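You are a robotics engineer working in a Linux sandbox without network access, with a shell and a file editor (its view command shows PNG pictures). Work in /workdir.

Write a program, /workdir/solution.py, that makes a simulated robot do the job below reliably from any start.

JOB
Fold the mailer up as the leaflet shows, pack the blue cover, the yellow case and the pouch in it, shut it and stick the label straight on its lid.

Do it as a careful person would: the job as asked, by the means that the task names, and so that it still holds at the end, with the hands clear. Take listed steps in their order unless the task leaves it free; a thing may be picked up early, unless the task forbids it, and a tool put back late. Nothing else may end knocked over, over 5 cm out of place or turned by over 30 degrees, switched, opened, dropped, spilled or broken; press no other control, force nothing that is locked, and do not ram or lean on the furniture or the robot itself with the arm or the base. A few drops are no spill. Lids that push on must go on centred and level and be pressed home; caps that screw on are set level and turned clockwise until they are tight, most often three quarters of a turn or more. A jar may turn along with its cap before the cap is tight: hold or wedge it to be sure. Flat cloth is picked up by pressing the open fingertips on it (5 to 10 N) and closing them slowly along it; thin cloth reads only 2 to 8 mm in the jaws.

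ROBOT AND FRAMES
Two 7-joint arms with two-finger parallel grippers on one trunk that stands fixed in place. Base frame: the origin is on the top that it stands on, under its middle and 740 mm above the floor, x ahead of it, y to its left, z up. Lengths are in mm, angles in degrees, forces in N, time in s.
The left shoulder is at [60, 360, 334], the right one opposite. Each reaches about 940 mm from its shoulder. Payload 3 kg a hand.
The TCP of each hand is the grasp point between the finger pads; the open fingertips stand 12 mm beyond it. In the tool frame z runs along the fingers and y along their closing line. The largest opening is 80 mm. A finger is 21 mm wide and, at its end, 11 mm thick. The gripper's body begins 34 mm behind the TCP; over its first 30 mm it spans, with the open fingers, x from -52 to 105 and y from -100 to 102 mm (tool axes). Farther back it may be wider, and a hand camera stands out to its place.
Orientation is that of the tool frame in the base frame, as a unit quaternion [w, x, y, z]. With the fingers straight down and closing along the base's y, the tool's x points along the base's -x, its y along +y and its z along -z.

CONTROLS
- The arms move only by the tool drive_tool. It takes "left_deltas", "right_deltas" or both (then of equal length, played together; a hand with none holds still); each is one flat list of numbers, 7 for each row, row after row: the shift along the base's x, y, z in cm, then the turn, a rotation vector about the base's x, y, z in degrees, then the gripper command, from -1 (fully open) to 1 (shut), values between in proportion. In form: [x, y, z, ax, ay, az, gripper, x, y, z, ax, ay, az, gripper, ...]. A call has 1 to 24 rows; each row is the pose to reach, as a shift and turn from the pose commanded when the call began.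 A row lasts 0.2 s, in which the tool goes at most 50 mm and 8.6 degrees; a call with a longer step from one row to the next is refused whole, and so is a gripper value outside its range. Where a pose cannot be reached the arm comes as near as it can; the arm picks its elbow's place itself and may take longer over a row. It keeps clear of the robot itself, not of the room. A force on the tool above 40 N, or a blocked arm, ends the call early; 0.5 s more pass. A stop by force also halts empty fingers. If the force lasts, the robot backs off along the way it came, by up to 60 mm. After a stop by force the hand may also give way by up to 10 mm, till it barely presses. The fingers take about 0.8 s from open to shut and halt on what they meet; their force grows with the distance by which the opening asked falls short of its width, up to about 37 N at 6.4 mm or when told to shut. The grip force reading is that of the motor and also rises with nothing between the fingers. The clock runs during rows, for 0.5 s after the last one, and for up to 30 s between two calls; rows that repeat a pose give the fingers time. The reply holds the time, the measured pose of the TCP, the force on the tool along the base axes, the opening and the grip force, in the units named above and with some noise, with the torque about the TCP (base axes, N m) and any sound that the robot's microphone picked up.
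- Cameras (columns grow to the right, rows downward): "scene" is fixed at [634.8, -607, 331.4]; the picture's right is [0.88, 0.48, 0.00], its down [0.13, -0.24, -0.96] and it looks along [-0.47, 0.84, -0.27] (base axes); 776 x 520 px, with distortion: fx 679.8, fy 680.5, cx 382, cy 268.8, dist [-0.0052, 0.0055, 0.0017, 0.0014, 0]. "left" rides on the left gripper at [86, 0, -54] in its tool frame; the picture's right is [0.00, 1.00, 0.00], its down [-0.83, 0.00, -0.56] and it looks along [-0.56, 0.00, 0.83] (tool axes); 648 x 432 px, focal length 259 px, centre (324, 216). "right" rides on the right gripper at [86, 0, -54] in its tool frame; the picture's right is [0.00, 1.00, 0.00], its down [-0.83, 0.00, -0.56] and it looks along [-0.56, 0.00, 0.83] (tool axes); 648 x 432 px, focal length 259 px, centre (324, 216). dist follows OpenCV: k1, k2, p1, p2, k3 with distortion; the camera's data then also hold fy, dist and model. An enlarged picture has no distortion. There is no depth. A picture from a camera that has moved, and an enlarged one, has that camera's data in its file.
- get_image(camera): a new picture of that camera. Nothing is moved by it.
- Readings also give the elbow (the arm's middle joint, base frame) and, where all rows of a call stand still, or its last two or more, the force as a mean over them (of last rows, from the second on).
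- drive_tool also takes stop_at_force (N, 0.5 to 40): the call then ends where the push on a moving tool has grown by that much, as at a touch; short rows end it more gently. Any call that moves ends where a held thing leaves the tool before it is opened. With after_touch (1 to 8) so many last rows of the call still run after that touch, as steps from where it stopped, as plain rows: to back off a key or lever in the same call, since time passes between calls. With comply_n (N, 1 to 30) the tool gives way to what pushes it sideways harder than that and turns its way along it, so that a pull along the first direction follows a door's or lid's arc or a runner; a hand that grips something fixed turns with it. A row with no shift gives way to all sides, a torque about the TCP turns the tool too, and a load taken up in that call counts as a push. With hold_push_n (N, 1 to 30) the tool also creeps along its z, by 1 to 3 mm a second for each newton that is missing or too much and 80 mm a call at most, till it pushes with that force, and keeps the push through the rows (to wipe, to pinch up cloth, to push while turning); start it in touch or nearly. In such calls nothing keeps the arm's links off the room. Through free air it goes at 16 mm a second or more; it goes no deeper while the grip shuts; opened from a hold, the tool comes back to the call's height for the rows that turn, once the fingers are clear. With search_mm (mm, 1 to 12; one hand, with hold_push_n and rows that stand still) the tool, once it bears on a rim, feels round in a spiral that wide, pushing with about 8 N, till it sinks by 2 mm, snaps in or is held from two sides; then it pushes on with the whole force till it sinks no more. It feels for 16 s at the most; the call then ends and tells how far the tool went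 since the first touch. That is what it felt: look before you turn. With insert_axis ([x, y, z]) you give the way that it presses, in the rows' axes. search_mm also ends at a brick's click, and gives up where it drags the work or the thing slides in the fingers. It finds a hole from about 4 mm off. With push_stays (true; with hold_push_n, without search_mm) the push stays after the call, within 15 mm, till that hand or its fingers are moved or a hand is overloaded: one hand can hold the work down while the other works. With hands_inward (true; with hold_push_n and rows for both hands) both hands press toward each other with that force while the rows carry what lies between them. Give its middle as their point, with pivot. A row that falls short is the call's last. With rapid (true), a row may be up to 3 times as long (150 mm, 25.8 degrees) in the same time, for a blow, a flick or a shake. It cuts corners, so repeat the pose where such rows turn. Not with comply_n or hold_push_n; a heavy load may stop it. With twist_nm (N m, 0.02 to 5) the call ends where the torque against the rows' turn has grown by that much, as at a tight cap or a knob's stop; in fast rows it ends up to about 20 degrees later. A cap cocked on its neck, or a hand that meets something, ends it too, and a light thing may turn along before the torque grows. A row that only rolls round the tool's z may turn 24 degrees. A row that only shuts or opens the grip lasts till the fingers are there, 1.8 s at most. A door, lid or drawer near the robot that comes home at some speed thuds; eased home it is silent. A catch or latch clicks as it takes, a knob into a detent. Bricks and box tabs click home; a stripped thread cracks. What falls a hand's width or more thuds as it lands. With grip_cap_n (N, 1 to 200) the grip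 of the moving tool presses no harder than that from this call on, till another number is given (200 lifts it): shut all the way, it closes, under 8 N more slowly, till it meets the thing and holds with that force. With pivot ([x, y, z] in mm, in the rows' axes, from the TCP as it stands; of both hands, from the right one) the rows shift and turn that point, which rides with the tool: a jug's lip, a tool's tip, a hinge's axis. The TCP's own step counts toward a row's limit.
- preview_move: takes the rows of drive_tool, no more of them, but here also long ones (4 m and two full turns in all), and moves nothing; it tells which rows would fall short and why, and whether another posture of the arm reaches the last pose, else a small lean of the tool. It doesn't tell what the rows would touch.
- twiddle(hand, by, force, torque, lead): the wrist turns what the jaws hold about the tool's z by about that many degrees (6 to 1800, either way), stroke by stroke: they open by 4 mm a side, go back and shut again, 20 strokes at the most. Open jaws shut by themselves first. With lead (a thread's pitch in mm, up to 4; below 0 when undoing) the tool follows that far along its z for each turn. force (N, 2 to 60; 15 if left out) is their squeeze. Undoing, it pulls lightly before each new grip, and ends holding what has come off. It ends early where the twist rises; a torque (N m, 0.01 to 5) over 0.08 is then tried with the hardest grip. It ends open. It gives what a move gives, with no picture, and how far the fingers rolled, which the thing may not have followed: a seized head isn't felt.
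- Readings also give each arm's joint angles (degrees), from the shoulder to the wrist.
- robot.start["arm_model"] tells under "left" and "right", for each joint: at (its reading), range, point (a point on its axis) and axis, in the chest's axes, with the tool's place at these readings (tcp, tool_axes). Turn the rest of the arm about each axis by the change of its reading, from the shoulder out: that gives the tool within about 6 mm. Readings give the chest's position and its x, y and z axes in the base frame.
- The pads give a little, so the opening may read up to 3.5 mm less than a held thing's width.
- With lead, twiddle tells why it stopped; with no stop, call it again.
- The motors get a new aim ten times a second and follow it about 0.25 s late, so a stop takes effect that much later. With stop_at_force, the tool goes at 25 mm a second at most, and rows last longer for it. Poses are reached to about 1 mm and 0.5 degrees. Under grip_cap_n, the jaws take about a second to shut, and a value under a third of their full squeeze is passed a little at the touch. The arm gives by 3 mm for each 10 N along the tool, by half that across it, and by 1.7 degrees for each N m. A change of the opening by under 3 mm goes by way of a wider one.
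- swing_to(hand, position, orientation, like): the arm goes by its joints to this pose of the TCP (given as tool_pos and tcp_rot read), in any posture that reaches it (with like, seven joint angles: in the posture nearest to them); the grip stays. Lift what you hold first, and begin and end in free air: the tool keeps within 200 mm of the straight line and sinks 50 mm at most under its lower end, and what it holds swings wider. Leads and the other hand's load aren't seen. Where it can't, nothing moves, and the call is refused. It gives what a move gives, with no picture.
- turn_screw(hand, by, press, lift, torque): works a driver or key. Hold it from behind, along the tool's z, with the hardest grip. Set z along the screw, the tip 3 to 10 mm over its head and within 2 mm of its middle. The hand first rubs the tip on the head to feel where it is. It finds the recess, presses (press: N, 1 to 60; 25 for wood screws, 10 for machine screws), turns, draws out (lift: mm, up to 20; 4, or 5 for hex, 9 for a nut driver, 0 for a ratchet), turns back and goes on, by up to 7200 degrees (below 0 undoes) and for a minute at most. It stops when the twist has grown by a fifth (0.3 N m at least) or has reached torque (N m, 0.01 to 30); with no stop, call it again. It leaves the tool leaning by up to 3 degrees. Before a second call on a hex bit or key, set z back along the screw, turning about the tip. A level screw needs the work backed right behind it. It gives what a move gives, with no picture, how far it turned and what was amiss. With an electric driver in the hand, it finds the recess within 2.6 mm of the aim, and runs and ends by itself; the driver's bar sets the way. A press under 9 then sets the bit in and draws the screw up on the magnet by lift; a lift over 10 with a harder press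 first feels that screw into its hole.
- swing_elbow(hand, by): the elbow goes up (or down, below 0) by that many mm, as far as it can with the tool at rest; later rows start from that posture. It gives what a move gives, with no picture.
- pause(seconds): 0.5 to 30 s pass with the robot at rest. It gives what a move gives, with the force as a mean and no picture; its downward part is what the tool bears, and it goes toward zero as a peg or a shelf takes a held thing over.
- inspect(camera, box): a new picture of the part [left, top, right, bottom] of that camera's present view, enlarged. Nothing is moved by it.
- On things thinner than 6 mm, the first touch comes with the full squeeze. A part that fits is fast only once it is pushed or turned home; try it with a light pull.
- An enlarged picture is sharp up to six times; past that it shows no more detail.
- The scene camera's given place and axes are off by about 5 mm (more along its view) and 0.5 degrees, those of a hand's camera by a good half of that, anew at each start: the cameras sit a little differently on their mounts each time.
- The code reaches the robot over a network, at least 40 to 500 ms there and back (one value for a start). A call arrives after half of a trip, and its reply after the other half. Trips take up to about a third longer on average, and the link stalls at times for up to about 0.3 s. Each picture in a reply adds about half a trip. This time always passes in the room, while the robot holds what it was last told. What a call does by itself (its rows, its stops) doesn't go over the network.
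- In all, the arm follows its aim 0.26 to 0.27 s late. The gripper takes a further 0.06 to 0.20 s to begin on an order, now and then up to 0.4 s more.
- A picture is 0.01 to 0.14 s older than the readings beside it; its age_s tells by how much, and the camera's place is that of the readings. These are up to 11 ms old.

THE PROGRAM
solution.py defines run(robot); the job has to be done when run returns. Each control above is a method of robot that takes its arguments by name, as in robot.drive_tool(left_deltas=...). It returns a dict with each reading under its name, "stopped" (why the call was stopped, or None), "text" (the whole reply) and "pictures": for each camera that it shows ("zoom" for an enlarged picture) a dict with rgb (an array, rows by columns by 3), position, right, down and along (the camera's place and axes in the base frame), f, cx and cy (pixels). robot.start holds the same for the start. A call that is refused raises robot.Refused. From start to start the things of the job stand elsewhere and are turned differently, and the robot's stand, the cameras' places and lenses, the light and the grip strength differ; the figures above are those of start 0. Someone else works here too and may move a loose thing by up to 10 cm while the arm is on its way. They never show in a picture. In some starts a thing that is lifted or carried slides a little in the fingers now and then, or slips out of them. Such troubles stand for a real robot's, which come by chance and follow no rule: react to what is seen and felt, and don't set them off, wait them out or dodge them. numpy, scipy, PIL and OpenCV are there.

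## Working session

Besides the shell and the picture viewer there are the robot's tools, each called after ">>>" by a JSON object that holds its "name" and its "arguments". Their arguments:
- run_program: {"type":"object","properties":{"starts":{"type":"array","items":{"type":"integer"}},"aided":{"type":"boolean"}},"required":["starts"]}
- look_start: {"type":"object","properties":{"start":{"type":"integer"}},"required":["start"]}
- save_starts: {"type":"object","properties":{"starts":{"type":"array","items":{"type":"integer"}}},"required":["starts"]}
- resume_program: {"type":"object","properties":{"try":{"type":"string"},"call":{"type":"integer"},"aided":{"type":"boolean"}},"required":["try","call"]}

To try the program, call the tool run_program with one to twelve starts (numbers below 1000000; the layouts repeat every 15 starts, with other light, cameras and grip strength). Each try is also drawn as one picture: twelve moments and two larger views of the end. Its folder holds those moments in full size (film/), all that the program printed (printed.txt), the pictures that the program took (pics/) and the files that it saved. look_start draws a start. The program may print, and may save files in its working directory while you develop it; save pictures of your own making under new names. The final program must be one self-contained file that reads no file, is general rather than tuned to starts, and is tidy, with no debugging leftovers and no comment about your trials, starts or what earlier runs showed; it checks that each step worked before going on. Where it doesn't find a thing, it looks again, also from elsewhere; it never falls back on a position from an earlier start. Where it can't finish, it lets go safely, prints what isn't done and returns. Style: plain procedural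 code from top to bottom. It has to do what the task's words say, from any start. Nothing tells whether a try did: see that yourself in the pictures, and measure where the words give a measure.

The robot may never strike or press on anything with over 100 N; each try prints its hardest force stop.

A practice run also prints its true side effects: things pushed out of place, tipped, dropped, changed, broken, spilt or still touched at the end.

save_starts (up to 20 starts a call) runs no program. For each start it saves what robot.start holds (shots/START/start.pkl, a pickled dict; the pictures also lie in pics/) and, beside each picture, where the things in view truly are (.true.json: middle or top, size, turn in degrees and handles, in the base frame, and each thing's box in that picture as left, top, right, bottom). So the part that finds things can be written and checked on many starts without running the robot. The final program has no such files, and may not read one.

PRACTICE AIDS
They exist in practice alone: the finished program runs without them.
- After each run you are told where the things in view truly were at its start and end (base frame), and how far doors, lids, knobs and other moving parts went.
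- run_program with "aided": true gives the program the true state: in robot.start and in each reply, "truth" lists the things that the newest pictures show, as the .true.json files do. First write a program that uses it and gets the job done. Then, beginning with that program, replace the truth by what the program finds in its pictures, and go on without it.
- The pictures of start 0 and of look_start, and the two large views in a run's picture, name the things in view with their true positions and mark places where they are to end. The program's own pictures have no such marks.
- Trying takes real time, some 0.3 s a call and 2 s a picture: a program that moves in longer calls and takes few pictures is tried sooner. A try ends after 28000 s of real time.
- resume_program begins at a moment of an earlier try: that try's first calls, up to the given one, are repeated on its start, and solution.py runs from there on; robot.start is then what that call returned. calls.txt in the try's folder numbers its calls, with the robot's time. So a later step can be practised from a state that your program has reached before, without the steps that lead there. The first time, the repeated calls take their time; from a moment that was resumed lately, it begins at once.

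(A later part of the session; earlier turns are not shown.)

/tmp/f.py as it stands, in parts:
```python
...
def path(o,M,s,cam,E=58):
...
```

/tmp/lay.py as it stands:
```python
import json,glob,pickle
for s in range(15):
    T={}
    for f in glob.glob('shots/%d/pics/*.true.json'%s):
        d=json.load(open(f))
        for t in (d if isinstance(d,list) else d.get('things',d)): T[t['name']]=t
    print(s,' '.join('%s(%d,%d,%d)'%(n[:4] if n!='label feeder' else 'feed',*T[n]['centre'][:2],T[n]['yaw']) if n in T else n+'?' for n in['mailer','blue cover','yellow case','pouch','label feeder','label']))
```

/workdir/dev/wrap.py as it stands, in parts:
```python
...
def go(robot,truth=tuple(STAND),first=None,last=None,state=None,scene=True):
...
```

```bash
cd /workdir && sed -n 330,900p main.py
```

```text
        move(hand, [jaws(0)])
    if not pinching(hand):
        raise RuntimeError('the card is not between the fingers')


def bear_down(hand):
    """Press the held mailer lightly on the table."""
    for _ in range(4):
        force = reading(hand, 'wrist_force')[2]
        if 3 < force < 11:
            return
        move(hand, [(aim[hand][0] + np.clip(0.3 * (force - 7), -2.5, 2.5) * UP, None, None, 2)])


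def slide(hands, poses):
    """Slide the mailer through these poses; the first hand holds it, any other rides along."""
    o, _, _ = box_axes()
    pose = start = vec(box['x'], box['y'], box['yaw'])
    paths = {hand: [] for hand in hands}
    y = box['y']
    for goal in poses:
        way = vec(*goal) - pose
        way[2] = wrapped(way[2])
        count = int(max(np.linalg.norm(way[:2]) / 12, abs(way[2]) / 3.5)) + 2
        for x, wanted, yaw in np.linspace(pose, pose + way, count + 1)[1:]:
            y += np.clip(clear_y(x, wanted, yaw) - y, -15, 15)
            about = turn(UP, yaw - start[2])
            for hand in hands:
                place, rotation, opening = aim[hand]
                paths[hand].append((vec(x, y, 0) + about @ (place - o), about @ rotation, opening))
        pose = pose + way
    before = measured(hands[0])
    try:
        drive(paths, holder=hands[0])
    finally:
        after = measured(hands[0])
        about = after[1] @ before[1].T
        yaw = np.degrees(np.arctan2(about[1, 0], about[0, 0]))
        o = after[0] + turn(UP, yaw) @ (o - before[0])
        box.update(x=o[0], y=o[1], yaw=box['yaw'] + yaw)


def take_front(hand, x):
    """Grip the standing front wall from above."""
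    side = 1 if hand == 'left' else -1
    move(hand, [(*front_grip(side * (x + 25), 85, 18, 130, side), 30)])
    move(hand, [front_grip(side * (x + 12), 85, 18, 85, side), SETTLE])
    move(hand, [front_grip(side * x, 85, 18, 48, side), SETTLE], speed=12)
    pinch(hand)


# ---------------------------------------------------------------- the flat blank

def overhead(x, y, z):
    """Hand pose with the camera at this place, looking straight down."""
    rotation = tool(vec(-0.5625, 0, -0.8267), vec(-1, 0, 0))
    return vec(x, y, z) - rotation @ vec(86, 0, -54), rotation


def survey():
    pictures = []
    move('left', [jaws(0, 1)])
    swing('left', overhead(330, 480, 400), [-15, -16, 0, 136, -9, 92, -12])
    pictures.append(photo('left'))
    move('left', [(vec(370, 440, 230), upright(90))])
    pictures.append(photo('left'))
    park('left')
    move('right', [jaws(0, 1)])
    swing('right', overhead(260, 110, 420), [48, 12, 7, 105, 26, 86, 48])
    pictures.append(photo('right'))
    move('right', [(vec(300, 130, 260), upright(270)), (vec(330, 220, 230), upright(355))])
    pictures.append(photo('right'))
    move('right', [(vec(260, 60, 240), upright(270))])
    pictures.append(photo('right'))
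    find_layout(pictures)


def watch_blank(distance=190, creases=()):
    move('right', [(vec(box['x'] + 10, box['y'] - distance, 250), upright(270), 0)])
    find_mailer('right', creases)


def corner_grip(angle=0):
    return front_grip(-95, angle, -45, 55)


def overhang_missing(x, yaw):
    """How much farther the front wall must jut out for a hand to pinch its left corner."""
    corner = x - 95 * cos(yaw) + 114 * sin(yaw)
    hand_reach = max(16, 52 * cos(yaw - 45) + 42 * cos(yaw + 45))
    return room['edge'] + hand_reach + 4 - corner


def drag_blank():
    """Press a fingertip on the blank and draw it toward the table's edge; it slips by about a fifth."""
    o, X, Y = box_axes()
    for way in range(8, 81, 2):
        swivel = np.clip(96 - box['yaw'], 0, 0.25 * way)
        if overhang_missing(box['x'] + way, box['yaw'] + swivel) < -5:
            break
    y = clear_y(box['x'] + way, box['y'], box['yaw'] + swivel)
    grip = 28 * Y - 145 * X
    move('right', [(o + grip + 75 * UP, upright(270), 0), (o + grip + 20 * UP,), SETTLE])
    touch('right', -UP)
    stroke = vec(way, np.clip(y - box['y'], -way, way), 0) + turn(UP, swivel) @ grip - grip
    move('right', [jaws(0, 4), (aim['right'][0] + stroke / 0.85, upright(270 + 1.3 * swivel))], speed=8, hold_push_n=12)
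    shift('right', 50 * UP)


def pinch_corner(posture):
    place, rotation = corner_grip()
    before = place - 34 * box_axes()[2] + vec(4, 0, 0)
    move('left', [jaws(30, 1)])
    swing('left', (before + 120 * UP, rotation), posture)
    move('left', [(before,), SETTLE])
    move('left', [(place,), SETTLE], speed=10)
    pinch('left')


def turn_blank():
    """Bring the blank to where its lid end juts out over the table's edge."""
    for _ in range(5):
        if overhang_missing(box['x'], box['yaw']) > 0:
            drag_blank()
            watch_blank()
    move('right', [(vec(box['x'] - 10, -70, 260), upright(270))])
    pinch_corner([36, 60, -2, 86, -8, 118, -96])
    find_mailer('right')
    slide(['left'], [near_edge(55, 264, max(box['yaw'], 95)), near_edge(28, 335, 180)])
    withdraw('left', 40, 50, 150)
    watch_blank(230)


def raise_back_wall():
    """Pin the base, lift the lid end from below and overbend the back crease so that it stays up."""
    o, X, Y = box_axes()
    rotation = tool(-UP * cos(22) + Y * sin(22), -Y)
    pin = np.clip(box['x'] - 320, 20, 50)
    place = o + pin * X - 36 * Y + 18.5 * UP
    swing('left', (place + 75 * UP - 15 * Y, turn(X, -12) @ rotation), [-24, 20, -10, 153, -120, -22, -5])
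    move('left', [(place - 25 * rotation[:, 2], rotation, 60), (place - 6 * rotation[:, 2],)])
    touch('left', rotation[:, 2])
    move('left', [jaws(60, 6)], hold_push_n=25, push_stays=True)

    def finger(pitch, roll=0):
        return turn(Y, -roll) @ tool(-Y * cos(pitch) - UP * sin(pitch), UP)

    def behind(x, reach, angle):
        return o + x * X + 59 * Y + 1.5 * UP + reach * (Y * cos(angle) + UP * sin(angle))

    def lift(angle):
        pitch, roll = np.interp(angle, [10, 60], [48, 22]), np.interp(angle, [10, 50], [18, 0])
        return tips(behind(0.3 * angle - 62, 215, angle), finger(pitch, roll))

    def bend(angle):
        facing = finger(np.interp(angle, [100, 140], [22, 35]))
        face = behind(pin - 38, 48, angle) + 1.5 * (Y * sin(angle) - UP * cos(angle))
        return tips(face + 10.5 * facing[:, 0] * np.clip((angle - 90) / 40, 0, 1), facing)

    ramp = finger(48, 18)
    swing('right', tips(behind(-62, 256, 0) + 100 * UP, ramp), [34, 19, 6, 138, 85, 39, 60])
    move('right', [tips(behind(-62, 256, 0) - 19 * UP, ramp, 0)], speed=20)
    move('right', [tips(behind(-62, 233, 0) - 19 * UP, ramp), tips(behind(-62, 231, 0) + 4 * UP, ramp),
                   tips(behind(-62, 222, 4), ramp)], speed=6)
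    move('right', [lift(angle) for angle in range(10, 96, 5)], speed=20)
    move('right', [bend(92)], speed=15)
    move('right', [bend(angle) for angle in range(95, 151, 5)], speed=10)
    wait(9)
    move('right', [bend(angle) for angle in range(140, 49, -10)] + [(bend(50)[0] + 90 * Y + 10 * UP,)], speed=20)
    move('right', [(o + 260 * Y + 200 * UP, finger(35))])
    box.update(back=80, lid=-15)
    find_mailer('right', ['back', 'lid'])


def raise_front_wall():
    """Fold the front wall up, bring the left side to the edge and take the wall at its right end."""
    _, X, Y = box_axes()
    place, rotation, _ = aim['left']
    move('left', [(place - 25 * rotation[:, 2],), (place + 75 * UP - 40 * Y, turn(X, -12) @ rotation)])
    pinch_corner([60, 50, -20, 110, -30, 130, -96])
    move('right', [(vec(room['edge'] + 60, -170, 260),)])
    move('left', [corner_grip(angle) for angle in range(5, 91, 5)])
    box['front'] = 90
    slide(['left'], [near_edge(5, 320, 170), near_edge(-8, 270, 135), near_edge(-5, 252, 120), near_edge(15, 252, 112)])
    move('left', [corner_grip(angle) for angle in range(85, 49, -5)])
    withdraw('left', 40, 50)
    move('left', [front_grip(0, 50, 0, 120), front_grip(92, 50, 18, 90), SETTLE])
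    move('left', [front_grip(80, 50, 18), SETTLE], speed=10)
    pinch('left')
    move('left', [front_grip(80, angle, 18) for angle in range(55, 91, 5)] + [SETTLE])
    slide(['left'], [near_edge(2, 255, 118)])
    bear_down('left')


# ---------------------------------------------------------------- ears, side walls and wings

SIDE_POSTURE = {-1: [27, 31, 9, 136, 100, 60, 10], 1: [9, 38, -25, 128, 67, 88, 10]}
ROLL_POSTURE = {-1: [-29, 45, 48, 150, -50, 0, -127], 1: [25, 17, -34, 136, 37, 61, -73]}


def side_view(side, height=150):
    o, X, _ = box_axes()
    return o + 190 * side * X + height * UP, tool(-side * X * cos(22) - UP * sin(22), UP)


def fold_ear(side, end, angle):
    """Sweep an ear round with one finger, then squeeze it against its wall with the other behind."""
    o, X, Y = box_axes()
    out = side * X
    wall = end * Y * cos(angle) + UP * sin(angle)
    outside = end * Y * sin(angle) - UP * cos(angle)
    crease = o + 105 * out + 59 * end * Y + 1.5 * UP + 43 * wall
    rotation = tool(-out * cos(22) - wall * sin(22), wall)

    def at(away, lead, rise=0):
        return tips(crease + away * out + (lead + 29.2) * outside + rise * UP, rotation, 40)

    hand = HELPER[side]
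    move(hand, [at(75, 25, 45)])
    move(hand, [at(50, 25, 12), at(44, 25), SETTLE], speed=20)
    move(hand, [at(44, -5), at(38, -22), at(28, -35), at(-14, -35)], speed=8)
    move(hand, [jaws(14, 4)])
    wait(6)
    move(hand, [jaws(40), at(20, -35), at(50, -35, 12), at(75, -35, 45)], speed=15)


def fold_ears(side):
    hand, name = HELPER[side], SIDE[side]
    ears = [name + ' front ear', name + ' back ear']
    swing(hand, side_view(side), SIDE_POSTURE[side])
    find_mailer(hand, ['back', 'lid'])
    fold_ear(side, -1, 89)
    fold_ear(side, 1, 86)
    move(hand, [side_view(side)])
    box.update({ear: 86 for ear in ears})
    find_mailer(hand, ears + ['back'])


def roll_wall(side):
    """Lift a side wall from below, curl its lining in over the ears and press the tabs home."""
    hand, name = HELPER[side], SIDE[side]
    o, X, Y = box_axes()
    out = side * X
    crease = o + 108 * out + 1.5 * UP + (-5 if side < 0 else -35) * Y
    lining = 63 if side < 0 else 66

    def across(angle):
        return out * cos(angle) + UP * sin(angle)

    def leading(place, pitch):
        return tips(place + 34.2 * across(pitch - 90), tool(-across(pitch), side * Y), 50)

    def lift(angle):
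        curl = np.interp(angle, [0, 10, 30, 60, 85], [0, 8, 20, 38, 54])
        pitch = np.interp(angle, [20, 70], [55, 44])
        end = (crease + 63.5 * across(angle) + 6.5 * across(angle + curl / 2) - 1.5 * across(angle + curl + 90)
               + np.interp(angle, [10, 60], [lining, 56]) * across(angle + curl))
        return leading(end - 20 * across(max(angle + curl, pitch)), pitch)

    def astride(height, pitch, opening, rows=None):
        place = crease + 2.5 * out + height * UP - opening / 2 * across(pitch - 90)
        return tips(place, tool(-across(pitch), side * Y), opening, rows)

    swing(hand, leading(crease + 150 * out + 110 * UP, 55), ROLL_POSTURE[side])
    move(hand, [leading(crease + 152 * out - 20 * UP, 55)], speed=20)
    move(hand, [lift(0)], speed=10)
    move(hand, [lift(angle) for angle in range(5, 86, 5)], speed=14)
    move(hand, [astride(45, 55, 50)], speed=6, spin=4)
    move(hand, [astride(40, 72, 50), astride(34, 84, 50), astride(27, 90, 42, 3)], speed=6, spin=4)
    move(hand, [astride(27, 90, opening, 2) for opening in (36, 30, 25)])
    box.update({name + ' wall': 90, name + ' rim': 90, name + ' lining': 90})
    slide([HOLDER[side], hand], [near_edge(40, 245, 95) if side < 0 else near_edge(85, 160, 58)])

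    o, X, _ = box_axes()
    out = side * X
    link['clicks'] = 0
    move(hand, [jaws(25, 8)], hold_push_n=12)
    centring = 105 - (aim[hand][0] - o) @ out
    for _ in range(6):
        move(hand, [(aim[hand][0] + centring * out, None, 5, 8)], hold_push_n=6)
        centring = 0.25 * out @ reading(hand, 'wrist_force')
        move(hand, [(aim[hand][0] + centring * out, None, 9, 2), jaws(9, 12)], hold_push_n=28)
        centring = 0.2 * out @ reading(hand, 'wrist_force')
        if link['clicks'] >= 2:
            break
    move(hand, [(aim[hand][0] + centring * out, None, 9, 12)], hold_push_n=30)
    place = aim[hand][0]
    move(hand, [(place + 10 * UP, None, 30, 4), (place + 80 * UP,), (place + 50 * out + 190 * UP,)])
    box.update(front=84, back=84)
    find_mailer(hand, [name + ' wall', 'lid'])


def fold_wing(side):
    hand, name = HELPER[side], SIDE[side] + ' wing'
    swing(hand, side_view(side, 210), SIDE_POSTURE[side])
    find_mailer(hand, ['lid', name])
    _, X, _ = box_axes()
    out, lid = side * X, slope(lid_angle())
    crease = on_lid(lid_angle(), 48) + 98 * out
    outside = slope(lid_angle() + 90)
    rotation = tool(-out * cos(10) - lid * sin(10), lid)

    def at(away, lead, rise=0):
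        return tips(crease + away * out + (lead + 29.2) * outside + rise * UP, rotation, 40)

    move(hand, [at(100, 20, 40)])
    move(hand, [at(75, 20), at(40, 20), SETTLE], speed=20)
    move(hand, [at(40, -12), at(35, -28), at(22, -40), at(0, -38), at(-20, -35)], speed=8)
    move(hand, [jaws(12, 4)])
    wait(6)
    move(hand, [jaws(40), at(20, -35), at(75, -35, 30)], speed=15)
    move(hand, [side_view(side, 210)])
    box[name] = 89
    find_mailer(hand, ['lid', name])


def left_ears():
    fold_ears(-1)


def left_wall():
    roll_wall(-1)


def to_right_side():
    withdraw('left', rise=120)
    move('left', [(vec(room['edge'] + 70, 450, 250),)])
    take_front('right', 80)
    slide(['right'], [near_edge(30, 200, 88), near_edge(45, 140, 55)])
    bear_down('right')


def right_ears():
    fold_ears(1)


def right_wall():
    roll_wall(1)


def right_wing():
    slide(['right'], [near_edge(40, 140, 48)])
    bear_down('right')
    fold_wing(1)


def left_wing():
    withdraw('right', rise=120)
    move('right', [(vec(room['edge'] + 100, -170, 250),)])
    swing('left', front_grip(60, 85, 18, 170), [0, 10, 0, 140, 0, 60, -120])
    take_front('left', 30)
    slide(['left'], [near_edge(25, 200, 80), near_edge(15, 250, 112)])
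    bear_down('left')
    fold_wing(-1)


# ---------------------------------------------------------------- packing

def box_view():
    o, X, Y = box_axes()
    return o + 40 * X - 70 * Y + 220 * UP, tool(-UP, X)


def to_packing_place():
    shift('right', 60 * UP)
    park('right')
    slide(['left'], [near_edge(40, 190, 60), near_edge(45, 165, 20), near_edge(45, 125, -5)])
    withdraw('left', rise=60)
    move('left', [box_view()])
    find_mailer('left', ['lid'])


def pack(name, layer):
    length, width = ITEMS[name]
    x, y, _ = room['tray']
    move('left', [(vec(x + 20, y + 40, 220), upright(60), 70)])
    x, y, z, yaw = find_item('left', name)
    yaw = 60 + wrapped(yaw - 60, 180)
    move('left', [(vec(x, y, z + 95), upright(yaw))])
    x, y, z, yaw = find_item('left', name, (x, y, z, yaw))
    spot = vec(x, y, z + 10) + 8 * heading(yaw)
    move('left', [(spot + 40 * UP, upright(yaw)), SETTLE])
    move('left', [(spot,), SETTLE], speed=15)
    move('left', [jaws(0, 4)])
    shift('left', 30 * UP, speed=15)

    o, X, Y = box_axes()
    leaning = turn(X, 15) @ tool(-UP, X)
    above = -90 * leaning[:, 2]
    spot = o - 9 * Y + max(47, 31 + layer * ITEM_HEIGHT) * UP
    move('left', [(vec(x, y, 130),), (o - 130 * Y - 40 * X + 150 * UP, leaning), (spot + above,), SETTLE])
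    spot = spot - find_item_in_hand('left', name) * X
    move('left', [(spot + above * 0.6,), (spot,), SETTLE], speed=15)
    move('left', [jaws(reading('left', 'width') + 7, 4), (spot + above,)], speed=20)
    move('left', [box_view()])
    find_mailer('left', ['lid'])


def pack_blue():
    pack('blue cover', 0)


def pack_yellow():
    pack('yellow case', 1)


def pack_pouch():
    pack('pouch', 2)


# ---------------------------------------------------------------- the lid

def lid_view():
    o, X, Y = box_axes()
    return o - 60 * X - 60 * Y + 290 * UP, tool(-UP, -X)


def crease_tuck():
    """Pinch the tuck flap by its tip, fold it forward and carry the lid forward with it."""
    park('left')
    move('right', [(vec(480, -120, 330), upright(180), 50), lid_view()])
    find_mailer('right', ['lid', 'tuck'])
    X, rest = box_axes()[1], lid_angle()

    def at(lid, tuck, back=0):
        flap = slope(lid - tuck)
        return on_lid(lid, 114.5) + (46 + back) * flap, tool(-flap, -X)

    move('right', [(at(rest, 0, 70)[0], at(rest, 12)[1]), SETTLE])
    move('right', [(at(rest, 0)[0],), SETTLE], speed=15)
    move('right', [(*at(rest, 12), 0, 5)])
    move('right', [at(rest, tuck) for tuck in np.linspace(12, rest - 3, 16)[1:]], speed=20)
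    wait(4)
    move('right', [at(lid, lid - np.interp(lid, [64, rest], [8, 3])) for lid in np.linspace(rest, 64, 10)[1:]], speed=10)
    wait(4)
    move('right', [at(72, 58), at(80, 60), jaws(50, 4), at(80, 60, 50)], speed=15)
    shift('right', 80 * UP - 30 * box_axes()[2])
    move('right', [lid_view()])
    box.update(lid=13, tuck=60)
    find_mailer('right', ['lid', 'tuck'])


def shut_lid():
    """With the left hand behind the back wall, guide the tuck flap in and push the lid down."""
    o, X, Y = box_axes()
    backing = tool(-Y * cos(24) - UP * sin(24), UP)

    def behind(gap):
        return tips(o + 33 * X + (66.5 + gap) * Y + 55 * UP - 10.5 * backing[:, 0], backing, 80)

    def guiding(lid, tuck, pitch=90, off=0):
        place = on_lid(lid, 114.5) - 15 * X + 28 * slope(lid - tuck) + (1.5 + off) * slope(lid - tuck + 90)
        return tips(place + 27.5 * slope(pitch + 90), tool(-slope(pitch), -X), 55)

    def pushing(lid, opening=80, rows=None):
        place = on_lid(lid, 68) - 15 * X + 1.5 * slope(lid + 90) - opening / 2 * Y
        return tips(place, tool(-UP, -X), opening, rows)

    swing('left', (behind(100)[0] + 100 * X + 50 * UP, backing), [-37, 19, 33, 165, 84, 50, 0])
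    move('left', [behind(50), behind(10), SETTLE])
    move('left', [behind(-1), SETTLE], speed=5)
    lid, tuck = lid_angle(), box['tuck']
    move('right', [guiding(lid, tuck, off=60), guiding(lid, tuck, off=8), SETTLE])
    stages = np.array([(lid, tuck, 90), (68, 76, 90), (55, 92, 90), (42, 100, 90),
                       (30, 102, 88), (24, 101, 83), (19, 99, 77)], float)
    move('right', [guiding(*stage) for pair in zip(stages, stages[1:]) for stage in np.linspace(*pair, 5)[1:]], speed=8)
    move('right', [pushing(17, 55, 4), pushing(15, 80, 4)])
    move('right', [pushing(10), pushing(5)], speed=3)
    move('right', [pushing(0), pushing(-3)], speed=2, stop_at_force=12)
    wait(4)
    shift('right', 60 * UP, speed=8)
    move('left', [behind(50), (behind(90)[0] + 100 * X + 80 * UP,)])
    move('right', [(o - 60 * X + 230 * UP,)])
    box.update(lid=95, tuck=85)
    find_mailer('right', ['lid'])


# ---------------------------------------------------------------- the label

def label_grip(middle, toward, pitch, back=0, rise=0):
    """Waypoint with the fingertips 14 mm inside the label's free edge."""
    rotation = tool(-toward * cos(pitch) - UP * sin(pitch), np.cross(UP, toward))
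    return tips(middle + (31 + back) * toward + rise * UP, rotation)[:2]


def take_label():
    shift('right', vec(40, -120, 30))
    park('right')
    x, y, yaw = room['label']
    move('left', [jaws(30, 1)])
    swing('left', label_grip(vec(x, y, LABEL_HEIGHT), heading(yaw), 30, 90, 110), [-60, 28, 22, 131, -30, 85, -92])
    x, y, yaw = find_label('left')
    move('left', [label_grip(vec(x, y, LABEL_HEIGHT), heading(yaw), 30, 45, 30)])
    x, y, yaw = find_label('left')
    middle, toward = vec(x, y, LABEL_HEIGHT + 1), heading(yaw)
    move('left', [label_grip(middle, toward, 30, 40), SETTLE])
    move('left', [label_grip(middle, toward, 30), SETTLE], speed=10)
    move('left', [(*label_grip(middle, toward, 30, 0, 6), 0, 5)])
    move('left', [label_grip(middle, toward, 30, 5, 15), label_grip(middle, toward, 30, 20, 45)], speed=4)
    move('left', [label_grip(middle, toward, 30, 60, 90)], speed=10)


def label_spot():
    o, X, Y = box_axes()
    return o + LABEL_PLACE[0] * X + LABEL_PLACE[1] * Y + 63.5 * UP


def lay_label():
    x = room['edge']
    move('left', [label_grip(vec(x + 50, 350, 200), heading(-20), 38), label_grip(vec(x + 30, 150, 200), heading(-70), 38),
                  label_grip(label_spot(), -box_axes()[2], 38, 15, 110), SETTLE], speed=25, spin=6)
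    find_mailer('left')
    find_label_in_hand('left')
    spot, toward = label_spot(), -box_axes()[2]
    move('left', [label_grip(spot, toward, 34, -19, 62), SETTLE], speed=10)
    move('left', [label_grip(spot, toward, 34, *stage) for stage in [(-18, 48), (-10, 37), (-5, 24), (-2, 13)]]
         + [jaws(0, 4)], speed=4)
    move('left', [(*label_grip(spot, toward, 34, -2, 18), 16, 5)])
    move('left', [label_grip(spot, toward, 34, 30, 18)], speed=3)
    move('left', [label_grip(spot, toward, 34, 50, 60)], speed=10)
    move('left', [label_grip(spot, toward, 34, 50, 150)])
    move('left', [(*box_view(), 0)])
    find_mailer('left')


def press_label():
    _, X, Y = box_axes()
    for x, y in [(0, 0), (-22, 32), (22, 32), (22, 0), (-22, 0), (-22, -32), (22, -32), (0, -34)]:
        spot = label_spot() + x * X + y * Y
        move('left', [tips(spot + 30 * UP, tool(-UP, X)), tips(spot + 10 * UP, tool(-UP, X))])
        touch('left', -UP, 20, 6)
        shift('left', 25 * UP)
    move('left', [box_view()])
    find_mailer('left', ['lid'])
    park('left')


def begin(robot):
    link.update(robot=robot, reply=robot.start, clicks=0)
    for hand in ('left', 'right'):
        aim[hand] = (*measured(hand), reading(hand, 'width'))
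        mount[hand] = np.zeros(6)
    box.update({name: 0.0 for name in PANELS if name != 'base'})


STEPS = [survey, turn_blank, raise_back_wall, raise_front_wall, left_ears, left_wall, to_right_side, right_ears, right_wall, right_wing,
         left_wing, to_packing_place, pack_blue, pack_yellow, pack_pouch, crease_tuck, shut_lid, take_label,
         lay_label, press_label]


def run(robot):
    begin(robot)
    for step in STEPS:
        step()
```

```bash
cd /workdir && cat dev/wrap.py && cat dev/tools.py
```

```text
import sys,os,re,pickle,time,traceback,copy,importlib.util
import numpy as np
A=np.array
spec=importlib.util.spec_from_file_location('m','/workdir/main.py'); m=importlib.util.module_from_spec(spec); spec.loader.exec_module(m)
NAMES={'front':'front wall','back':'back wall','lid':'lid','tuck':'tuck flap'}
for s in('left','right'):
    for a,b in(('front ear',)*2,('back ear',)*2,('wing','lid wing'),('wall','outer wall'),('rim','wall top'),('lining','inner wall')): NAMES[s+' '+a]=s+' '+b
SHORT={k:''.join(w[0] for w in k.split())+{'wing':'g'}.get(k.split()[-1],'') for k in NAMES}
T={}; S={'n':0,'step':'','seen':set(),'pics':[],'k':0}
LOG=None
def log(*a): print(*a,file=LOG,flush=True)
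def note(*a): log('#',*a)
def true_box():
    d={k:T['mailer '+v]['now'] for k,v in NAMES.items() if 'mailer '+v in S['seen']}
    if 'mailer' in S['seen']: t=T['mailer']; d.update(x=t['centre'][0],y=t['centre'][1],yaw=t['yaw'])
    return d
def brief():
    d=true_box(); s=''
    if 'x' in d: s='M%d,%d,%d'%(d['x'],d['y'],d['yaw'])+(' tilt%d'%T['mailer']['tilt'] if T['mailer']['tilt'] else '')
    return s+''.join(' %s%d'%(SHORT[k],d[k]) for k in NAMES if k in d and abs(d[k])>2)
def caller():
    st=[f for f in traceback.extract_stack() if f.filename.endswith('main.py') and f.name not in('drive','move','shift','swing','wait','touch','photo','withdraw','pinch','bear_down','park')]
    return '%s:%d'%(st[-1].name,st[-1].lineno) if st else ''
class Proxy:
    def __init__(s,r): s.r=r; s.start=r.start; s.Refused=r.Refused; s.absorb(r.start,True)
    def absorb(s,r,fresh):
        if fresh: S['seen']=set()
        for t in r.get('truth') or []: T[t['name']]=t; S['seen'].add(t['name'])
    def call(s,name,hands,**k):
        try: r=getattr(s.r,name)(**k)
        except s.Refused as e: note('REFUSED',name,caller(),str(e)[:200]); raise
        S['n']+=1; s.absorb(r,True)
        t='[%d t%.0f] %s%s'%(S['n'],r['time'],caller(),'' if name=='drive_tool' else ' '+name[:5])
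        for h in('left','right'):
            f=r.get(h+'_mean force',r[h+'_wrist_force'])
            if h in hands: t+=' |%s %s F%s w%.1f'%(h[0].upper(),','.join('%.0f'%v for v in r[h+'_tool_pos']),','.join('%.0f'%v for v in f),r[h+'_width'])
            elif np.linalg.norm(f)>4: t+=' |%s F%s'%(h[0],','.join('%.0f'%v for v in f))
        if name=='swing_to': t+=' q'+','.join('%.0f'%v for v in r[hands[0]+'_joint angles'])
        why=r['stopped'] or ''
        if why: t+=' touch' if 'as was asked' in why else ' (left tool)' if 'left the tool' in why else ' !STOP '+why[:170]
        if 'out of reach' in r['text']: t+=' !REACH q'+','.join('%.0f'%v for v in r[hands[0]+'_joint angles'])+' '+[l for l in r['text'].split('\n') if 'out of reach' in l][0][:120]
        if 'heard' in r: t+=' !heard '+str(r['heard'])
        log(t,' ',brief()); return r
    def drive_tool(s,**k): return s.call('drive_tool',[h for h in('left','right') if h+'_deltas' in k],**k)
    def swing_to(s,**k): return s.call('swing_to',[k['hand']],**k)
    def pause(s,**k): return s.call('pause',[],**k)
    def get_image(s,camera):
        r=s.r.get_image(camera=camera); S['n']+=1; s.absorb(r,True); n=S['n']
        if S['scene']: s.absorb(s.r.get_image(camera='scene'),False); S['n']+=1
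        meta=dict(n=n,hand=camera,step=S['step'],where=caller(),box=dict(m.box),room=copy.deepcopy(m.room),mount=copy.deepcopy(m.mount),true=true_box(),
                  things={k:T[k] for k in S['seen'] if 'now' not in T[k]},reply={k:v for k,v in m.link['reply'].items() if k.startswith(('left_','right_'))},ask=S.get('ask'))
        pickle.dump(meta,open('look_%03d.pkl'%n,'wb'))
        log('[%d] look %s'%(n,camera),' ',brief()); return r
    def inspect(s,**k):
        r=s.r.inspect(**k); S['n']+=1; return r
def start_no():
    return int(re.search(r'start(\d+)',os.getcwd()).group(1)) if 'start' in os.getcwd() else 11
def t_layout(pictures):
    m.room['edge']=398. if start_no()%15 in(2,4,7) else 350.
    for k,n in(('tray','order tray'),('feeder','label feeder')): m.room[k]=(*T[n]['centre'][:2],T[n]['yaw'])
    m.room['label']=(*T['label']['centre'][:2],T['label']['yaw']-90)
    t=T['mailer']; m.box.update(x=t['centre'][0],y=t['centre'][1],yaw=t['yaw'])
def t_mailer(hand,creases=()):
    m.photo(hand); d=true_box()
    m.box.update({k:d[k] for k in['x','y','yaw',*creases] if k in d})
def t_item(hand,name,guess=None):
    m.photo(hand); t=T[name]; return (*t['centre'],t['yaw'] if guess is None else guess[3]+m.wrapped(t['yaw']-guess[3],180))
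def t_inhand(hand,name):
    m.photo(hand); p,R=m.measured(hand); return float((A(T[name]['centre'])-p)@R[:,0])
def t_label(hand):
    m.photo(hand); return (*T['label']['centre'][:2],T['label']['yaw']-90)
def t_labelhand(hand): m.photo(hand)
STAND={'find_layout':t_layout,'find_mailer':t_mailer,'find_item':t_item,'find_item_in_hand':t_inhand,'find_label':t_label,'find_label_in_hand':t_labelhand}
def watch(name,f):
    def g(*a,**k):
        S['ask']=(name,a if name!='find_layout' else (),k); t=time.process_time(); r=f(*a,**k); t=time.process_time()-t
        if f not in STAND.values():
            d=true_box(); keys=['x','y','yaw']+list(a[1] if name=='find_mailer' and len(a)>1 else [])
            if name in('find_mailer','find_layout'): note('  seen %.1fs'%t,' '.join('%s%.1f(%s)'%(SHORT.get(k,k),m.box[k],'%+.1f'%m.wrapped(m.box[k]-d[k]) if k in d else '?') for k in keys))
            else: note('  seen %.1fs'%t,name,a[1:2],np.round(r,1) if r is not None else None,[(T[n]['centre'],T[n]['yaw'],T[n]['tilt']) for n in [a[1] if 'item' in name else 'label'] if n in T])
        return r
    return g
def things():
    o,X,Y=m.box_axes(); d=true_box(); s=''
    if 'x' in d: o=A([d['x'],d['y'],0]); X=m.heading(d['yaw']); Y=m.heading(d['yaw']+90)
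    for n in[*m.ITEMS,'label']:
        if n in S['seen']:
            c=A(T[n]['centre'])-o
            if np.hypot(*c[:2])<130: s+=' %s(%.0f,%.0f,%.0f y%.0f t%d)'%(n[:3],c@X,c@Y,c[2],m.wrapped(T[n]['yaw']-d.get('yaw',0),180),T[n]['tilt'])
    return s
def go(robot,truth=tuple(STAND),first=None,last=None,state=None,scene=True):
    global LOG
    LOG=open('log.txt','a'); S['scene']=scene; S['n']=0; T.clear()
    for k,f in STAND.items(): setattr(m,k,watch(k,f if k in truth else getattr(m,k)))
    m.print=lambda *a:(note('PRINT',*a),print(*a))
    if 'left_tool_pos' not in robot.start: robot.start.update(robot.pause(seconds=0.5)); S['n']+=1
    p=Proxy(robot); m.begin(p); names=[f.__name__ for f in m.STEPS]
    if first and ':' in state:
        d=pickle.load(open('/workdir/runs/%s/look_%03d.pkl'%(state.split(':')[0],int(state.split(':')[1])),'rb')); S['n']+=d['n']+1
        for k in('mount','room','box'): getattr(m,k).update(d[k])
        for h in m.aim: m.aim[h]=(*m.aim[h][:2],m.aim[h][2] if m.aim[h][2]>5 else 0)
    elif first:
        d=pickle.load(open('/workdir/runs/%s/state_%s.pkl'%(state,first),'rb')); S['n']+=d['n']; T.update(d['T'])
        for k in('aim','drift','mount','room','box'): getattr(m,k).clear(); getattr(m,k).update(d[k])
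    for f in m.STEPS[names.index(first) if first else 0:names.index(last)+1 if last else None]:
        S['step']=f.__name__
        pickle.dump({'n':S['n'],'T':T,**{k:getattr(m,k) for k in('aim','drift','mount','room','box')}},open('state_%s.pkl'%f.__name__,'wb'))
        n=S['n']
        try: f()
        except Exception as e:
            note('FAILED',f.__name__,'from',n,repr(e)[:200],caller()); 
            if not isinstance(e,RuntimeError): log(traceback.format_exc())
            robot.get_image(camera='scene'); return
        note('done',f.__name__,'from',n,'t%.0f'%m.link['reply']['time'],brief(),things())
import numpy as np, json, cv2
from PIL import Image
A=np.array
def load(f):
    c=json.load(open(f[:-4]+'.json')); c['rgb']=A(Image.open(f).convert('RGB'))
    for k in('position','right','down','along'): c[k]=A(c[k])
    return c
def proj(c,P):
    d=A(P,float)-c['position']; z=d@c['along']
    return np.stack([c['cx']+c['f']*(d@c['right'])/z,c['cy']+c.get('fy',c['f'])*(d@c['down'])/z],-1)
def rect(c,o,yaw,xr,yr,s,z=3):
    X,Y=np.meshgrid(np.arange(xr[0],xr[1],1/s),np.arange(yr[1],yr[0],-1/s))
    a=np.radians(yaw)
    P=np.stack([o[0]+X*np.cos(a)-Y*np.sin(a),o[1]+X*np.sin(a)+Y*np.cos(a),X*0+z],-1)
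    uv=proj(c,P).astype(np.float32)
    return cv2.remap(c['rgb'],uv[...,0]-.5,uv[...,1]-.5,cv2.INTER_CUBIC)
def grid(im,xr,yr,s,step=20):
    im=im.copy(); ov=im.copy()
    for x in range(int(np.ceil(xr[0]/step))*step,xr[1],step):
        u=int((x-xr[0])*s); cv2.line(ov,(u,0),(u,im.shape[0]),(0,0,255),1); cv2.putText(im,str(x),(u+1,10),0,.35,(255,255,0),1)
    for y in range(int(np.ceil(yr[0]/step))*step,yr[1],step):
        v=int((yr[1]-y)*s); cv2.line(ov,(0,v),(im.shape[1],v),(0,0,255),1); cv2.putText(im,str(y),(1,v-1),0,.35,(255,255,0),1)
    return cv2.addWeighted(im,.8,ov,.2,0)
```

```bash
cd /workdir && python3 /tmp/lay.py; cat solution.py; cat b.sh
```

```text
0 mail(231,250,97) blue(275,-148,-94) yell(198,-143,-94) pouc(126,-138,-94) feed(137,615,103) labe(174,623,103)
1 mail(221,233,92) blue(115,-141,93) yell(191,-138,93) pouc(264,-134,93) feed(198,627,101) labe(236,634,101)
2 mail(275,225,102) blue(180,-182,89) yell(257,-183,89) pouc(330,-184,89) feed(254,612,123) labe(286,633,123)
3 mail(197,250,84) blue(135,-125,89) yell(212,-126,89) pouc(285,-126,89) feed(153,611,117) labe(187,628,117)
4 mail(219,200,59) blue(314,-185,-93) yell(237,-181,-93) pouc(164,-178,-93) feed(211,549,105) labe(248,559,105)
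5 mail(220,238,102) blue(107,-162,90) yell(184,-163,90) pouc(257,-163,90) feed(198,605,60) labe(231,586,60)
6 mail(218,275,71) blue(127,-148,87) yell(204,-151,87) pouc(277,-155,87) feed(205,595,66) labe(240,579,66)
7 mail(210,211,92) blue(175,-166,78) yell(250,-182,78) pouc(322,-197,78) feed(210,546,97) labe(248,551,97)
8 mail(242,245,103) blue(115,-142,95) yell(192,-134,95) pouc(264,-128,95) label feeder? labe(148,624,63)
9 mail(244,242,92) blue(112,-153,89) yell(189,-154,89) pouc(262,-155,89) feed(203,575,90) labe(241,575,90)
10 mail(229,233,96) blue(265,-143,-88) yell(188,-146,-88) pouc(115,-149,-88) feed(125,619,98) labe(162,624,98)
11 mail(254,264,91) blue(135,-120,88) yell(212,-122,88) pouc(285,-124,88) feed(196,594,101) labe(233,601,101)
12 mail(209,259,81) blue(170,-76,-1) yell(168,-153,-1) pouc(167,-226,-1) feed(187,631,68) labe(222,616,68)
13 mail(256,202,99) blue(108,-155,82) yell(184,-166,82) pouc(256,-176,82) feed(208,637,67) labe(243,623,67)
14 mail(244,265,83) blue(178,-57,-1) yell(176,-134,-1) pouc(175,-207,-1) feed(147,627,68) labe(182,613,68)
import sys; sys.path.insert(0,'/workdir/dev')
import wrap
def run(robot): wrap.go(robot,first='left_wall',last='right_wall',state='060_start11:91')
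#!/bin/bash
# b.sh try : brief log (notes and anomalies)
for d in /workdir/runs/$1*; do echo "== $(basename $d)"; grep -E '^#|!' $d/log.txt | grep -v "${X:-^#   seen}" | cut -c1-${C:-200}; done
```

```bash
cd /workdir && cat > solution.py <<'E'
import sys; sys.path.insert(0,'/workdir/dev')
import wrap
def run(robot): wrap.go(robot)
E
```

```text
(no output)
```

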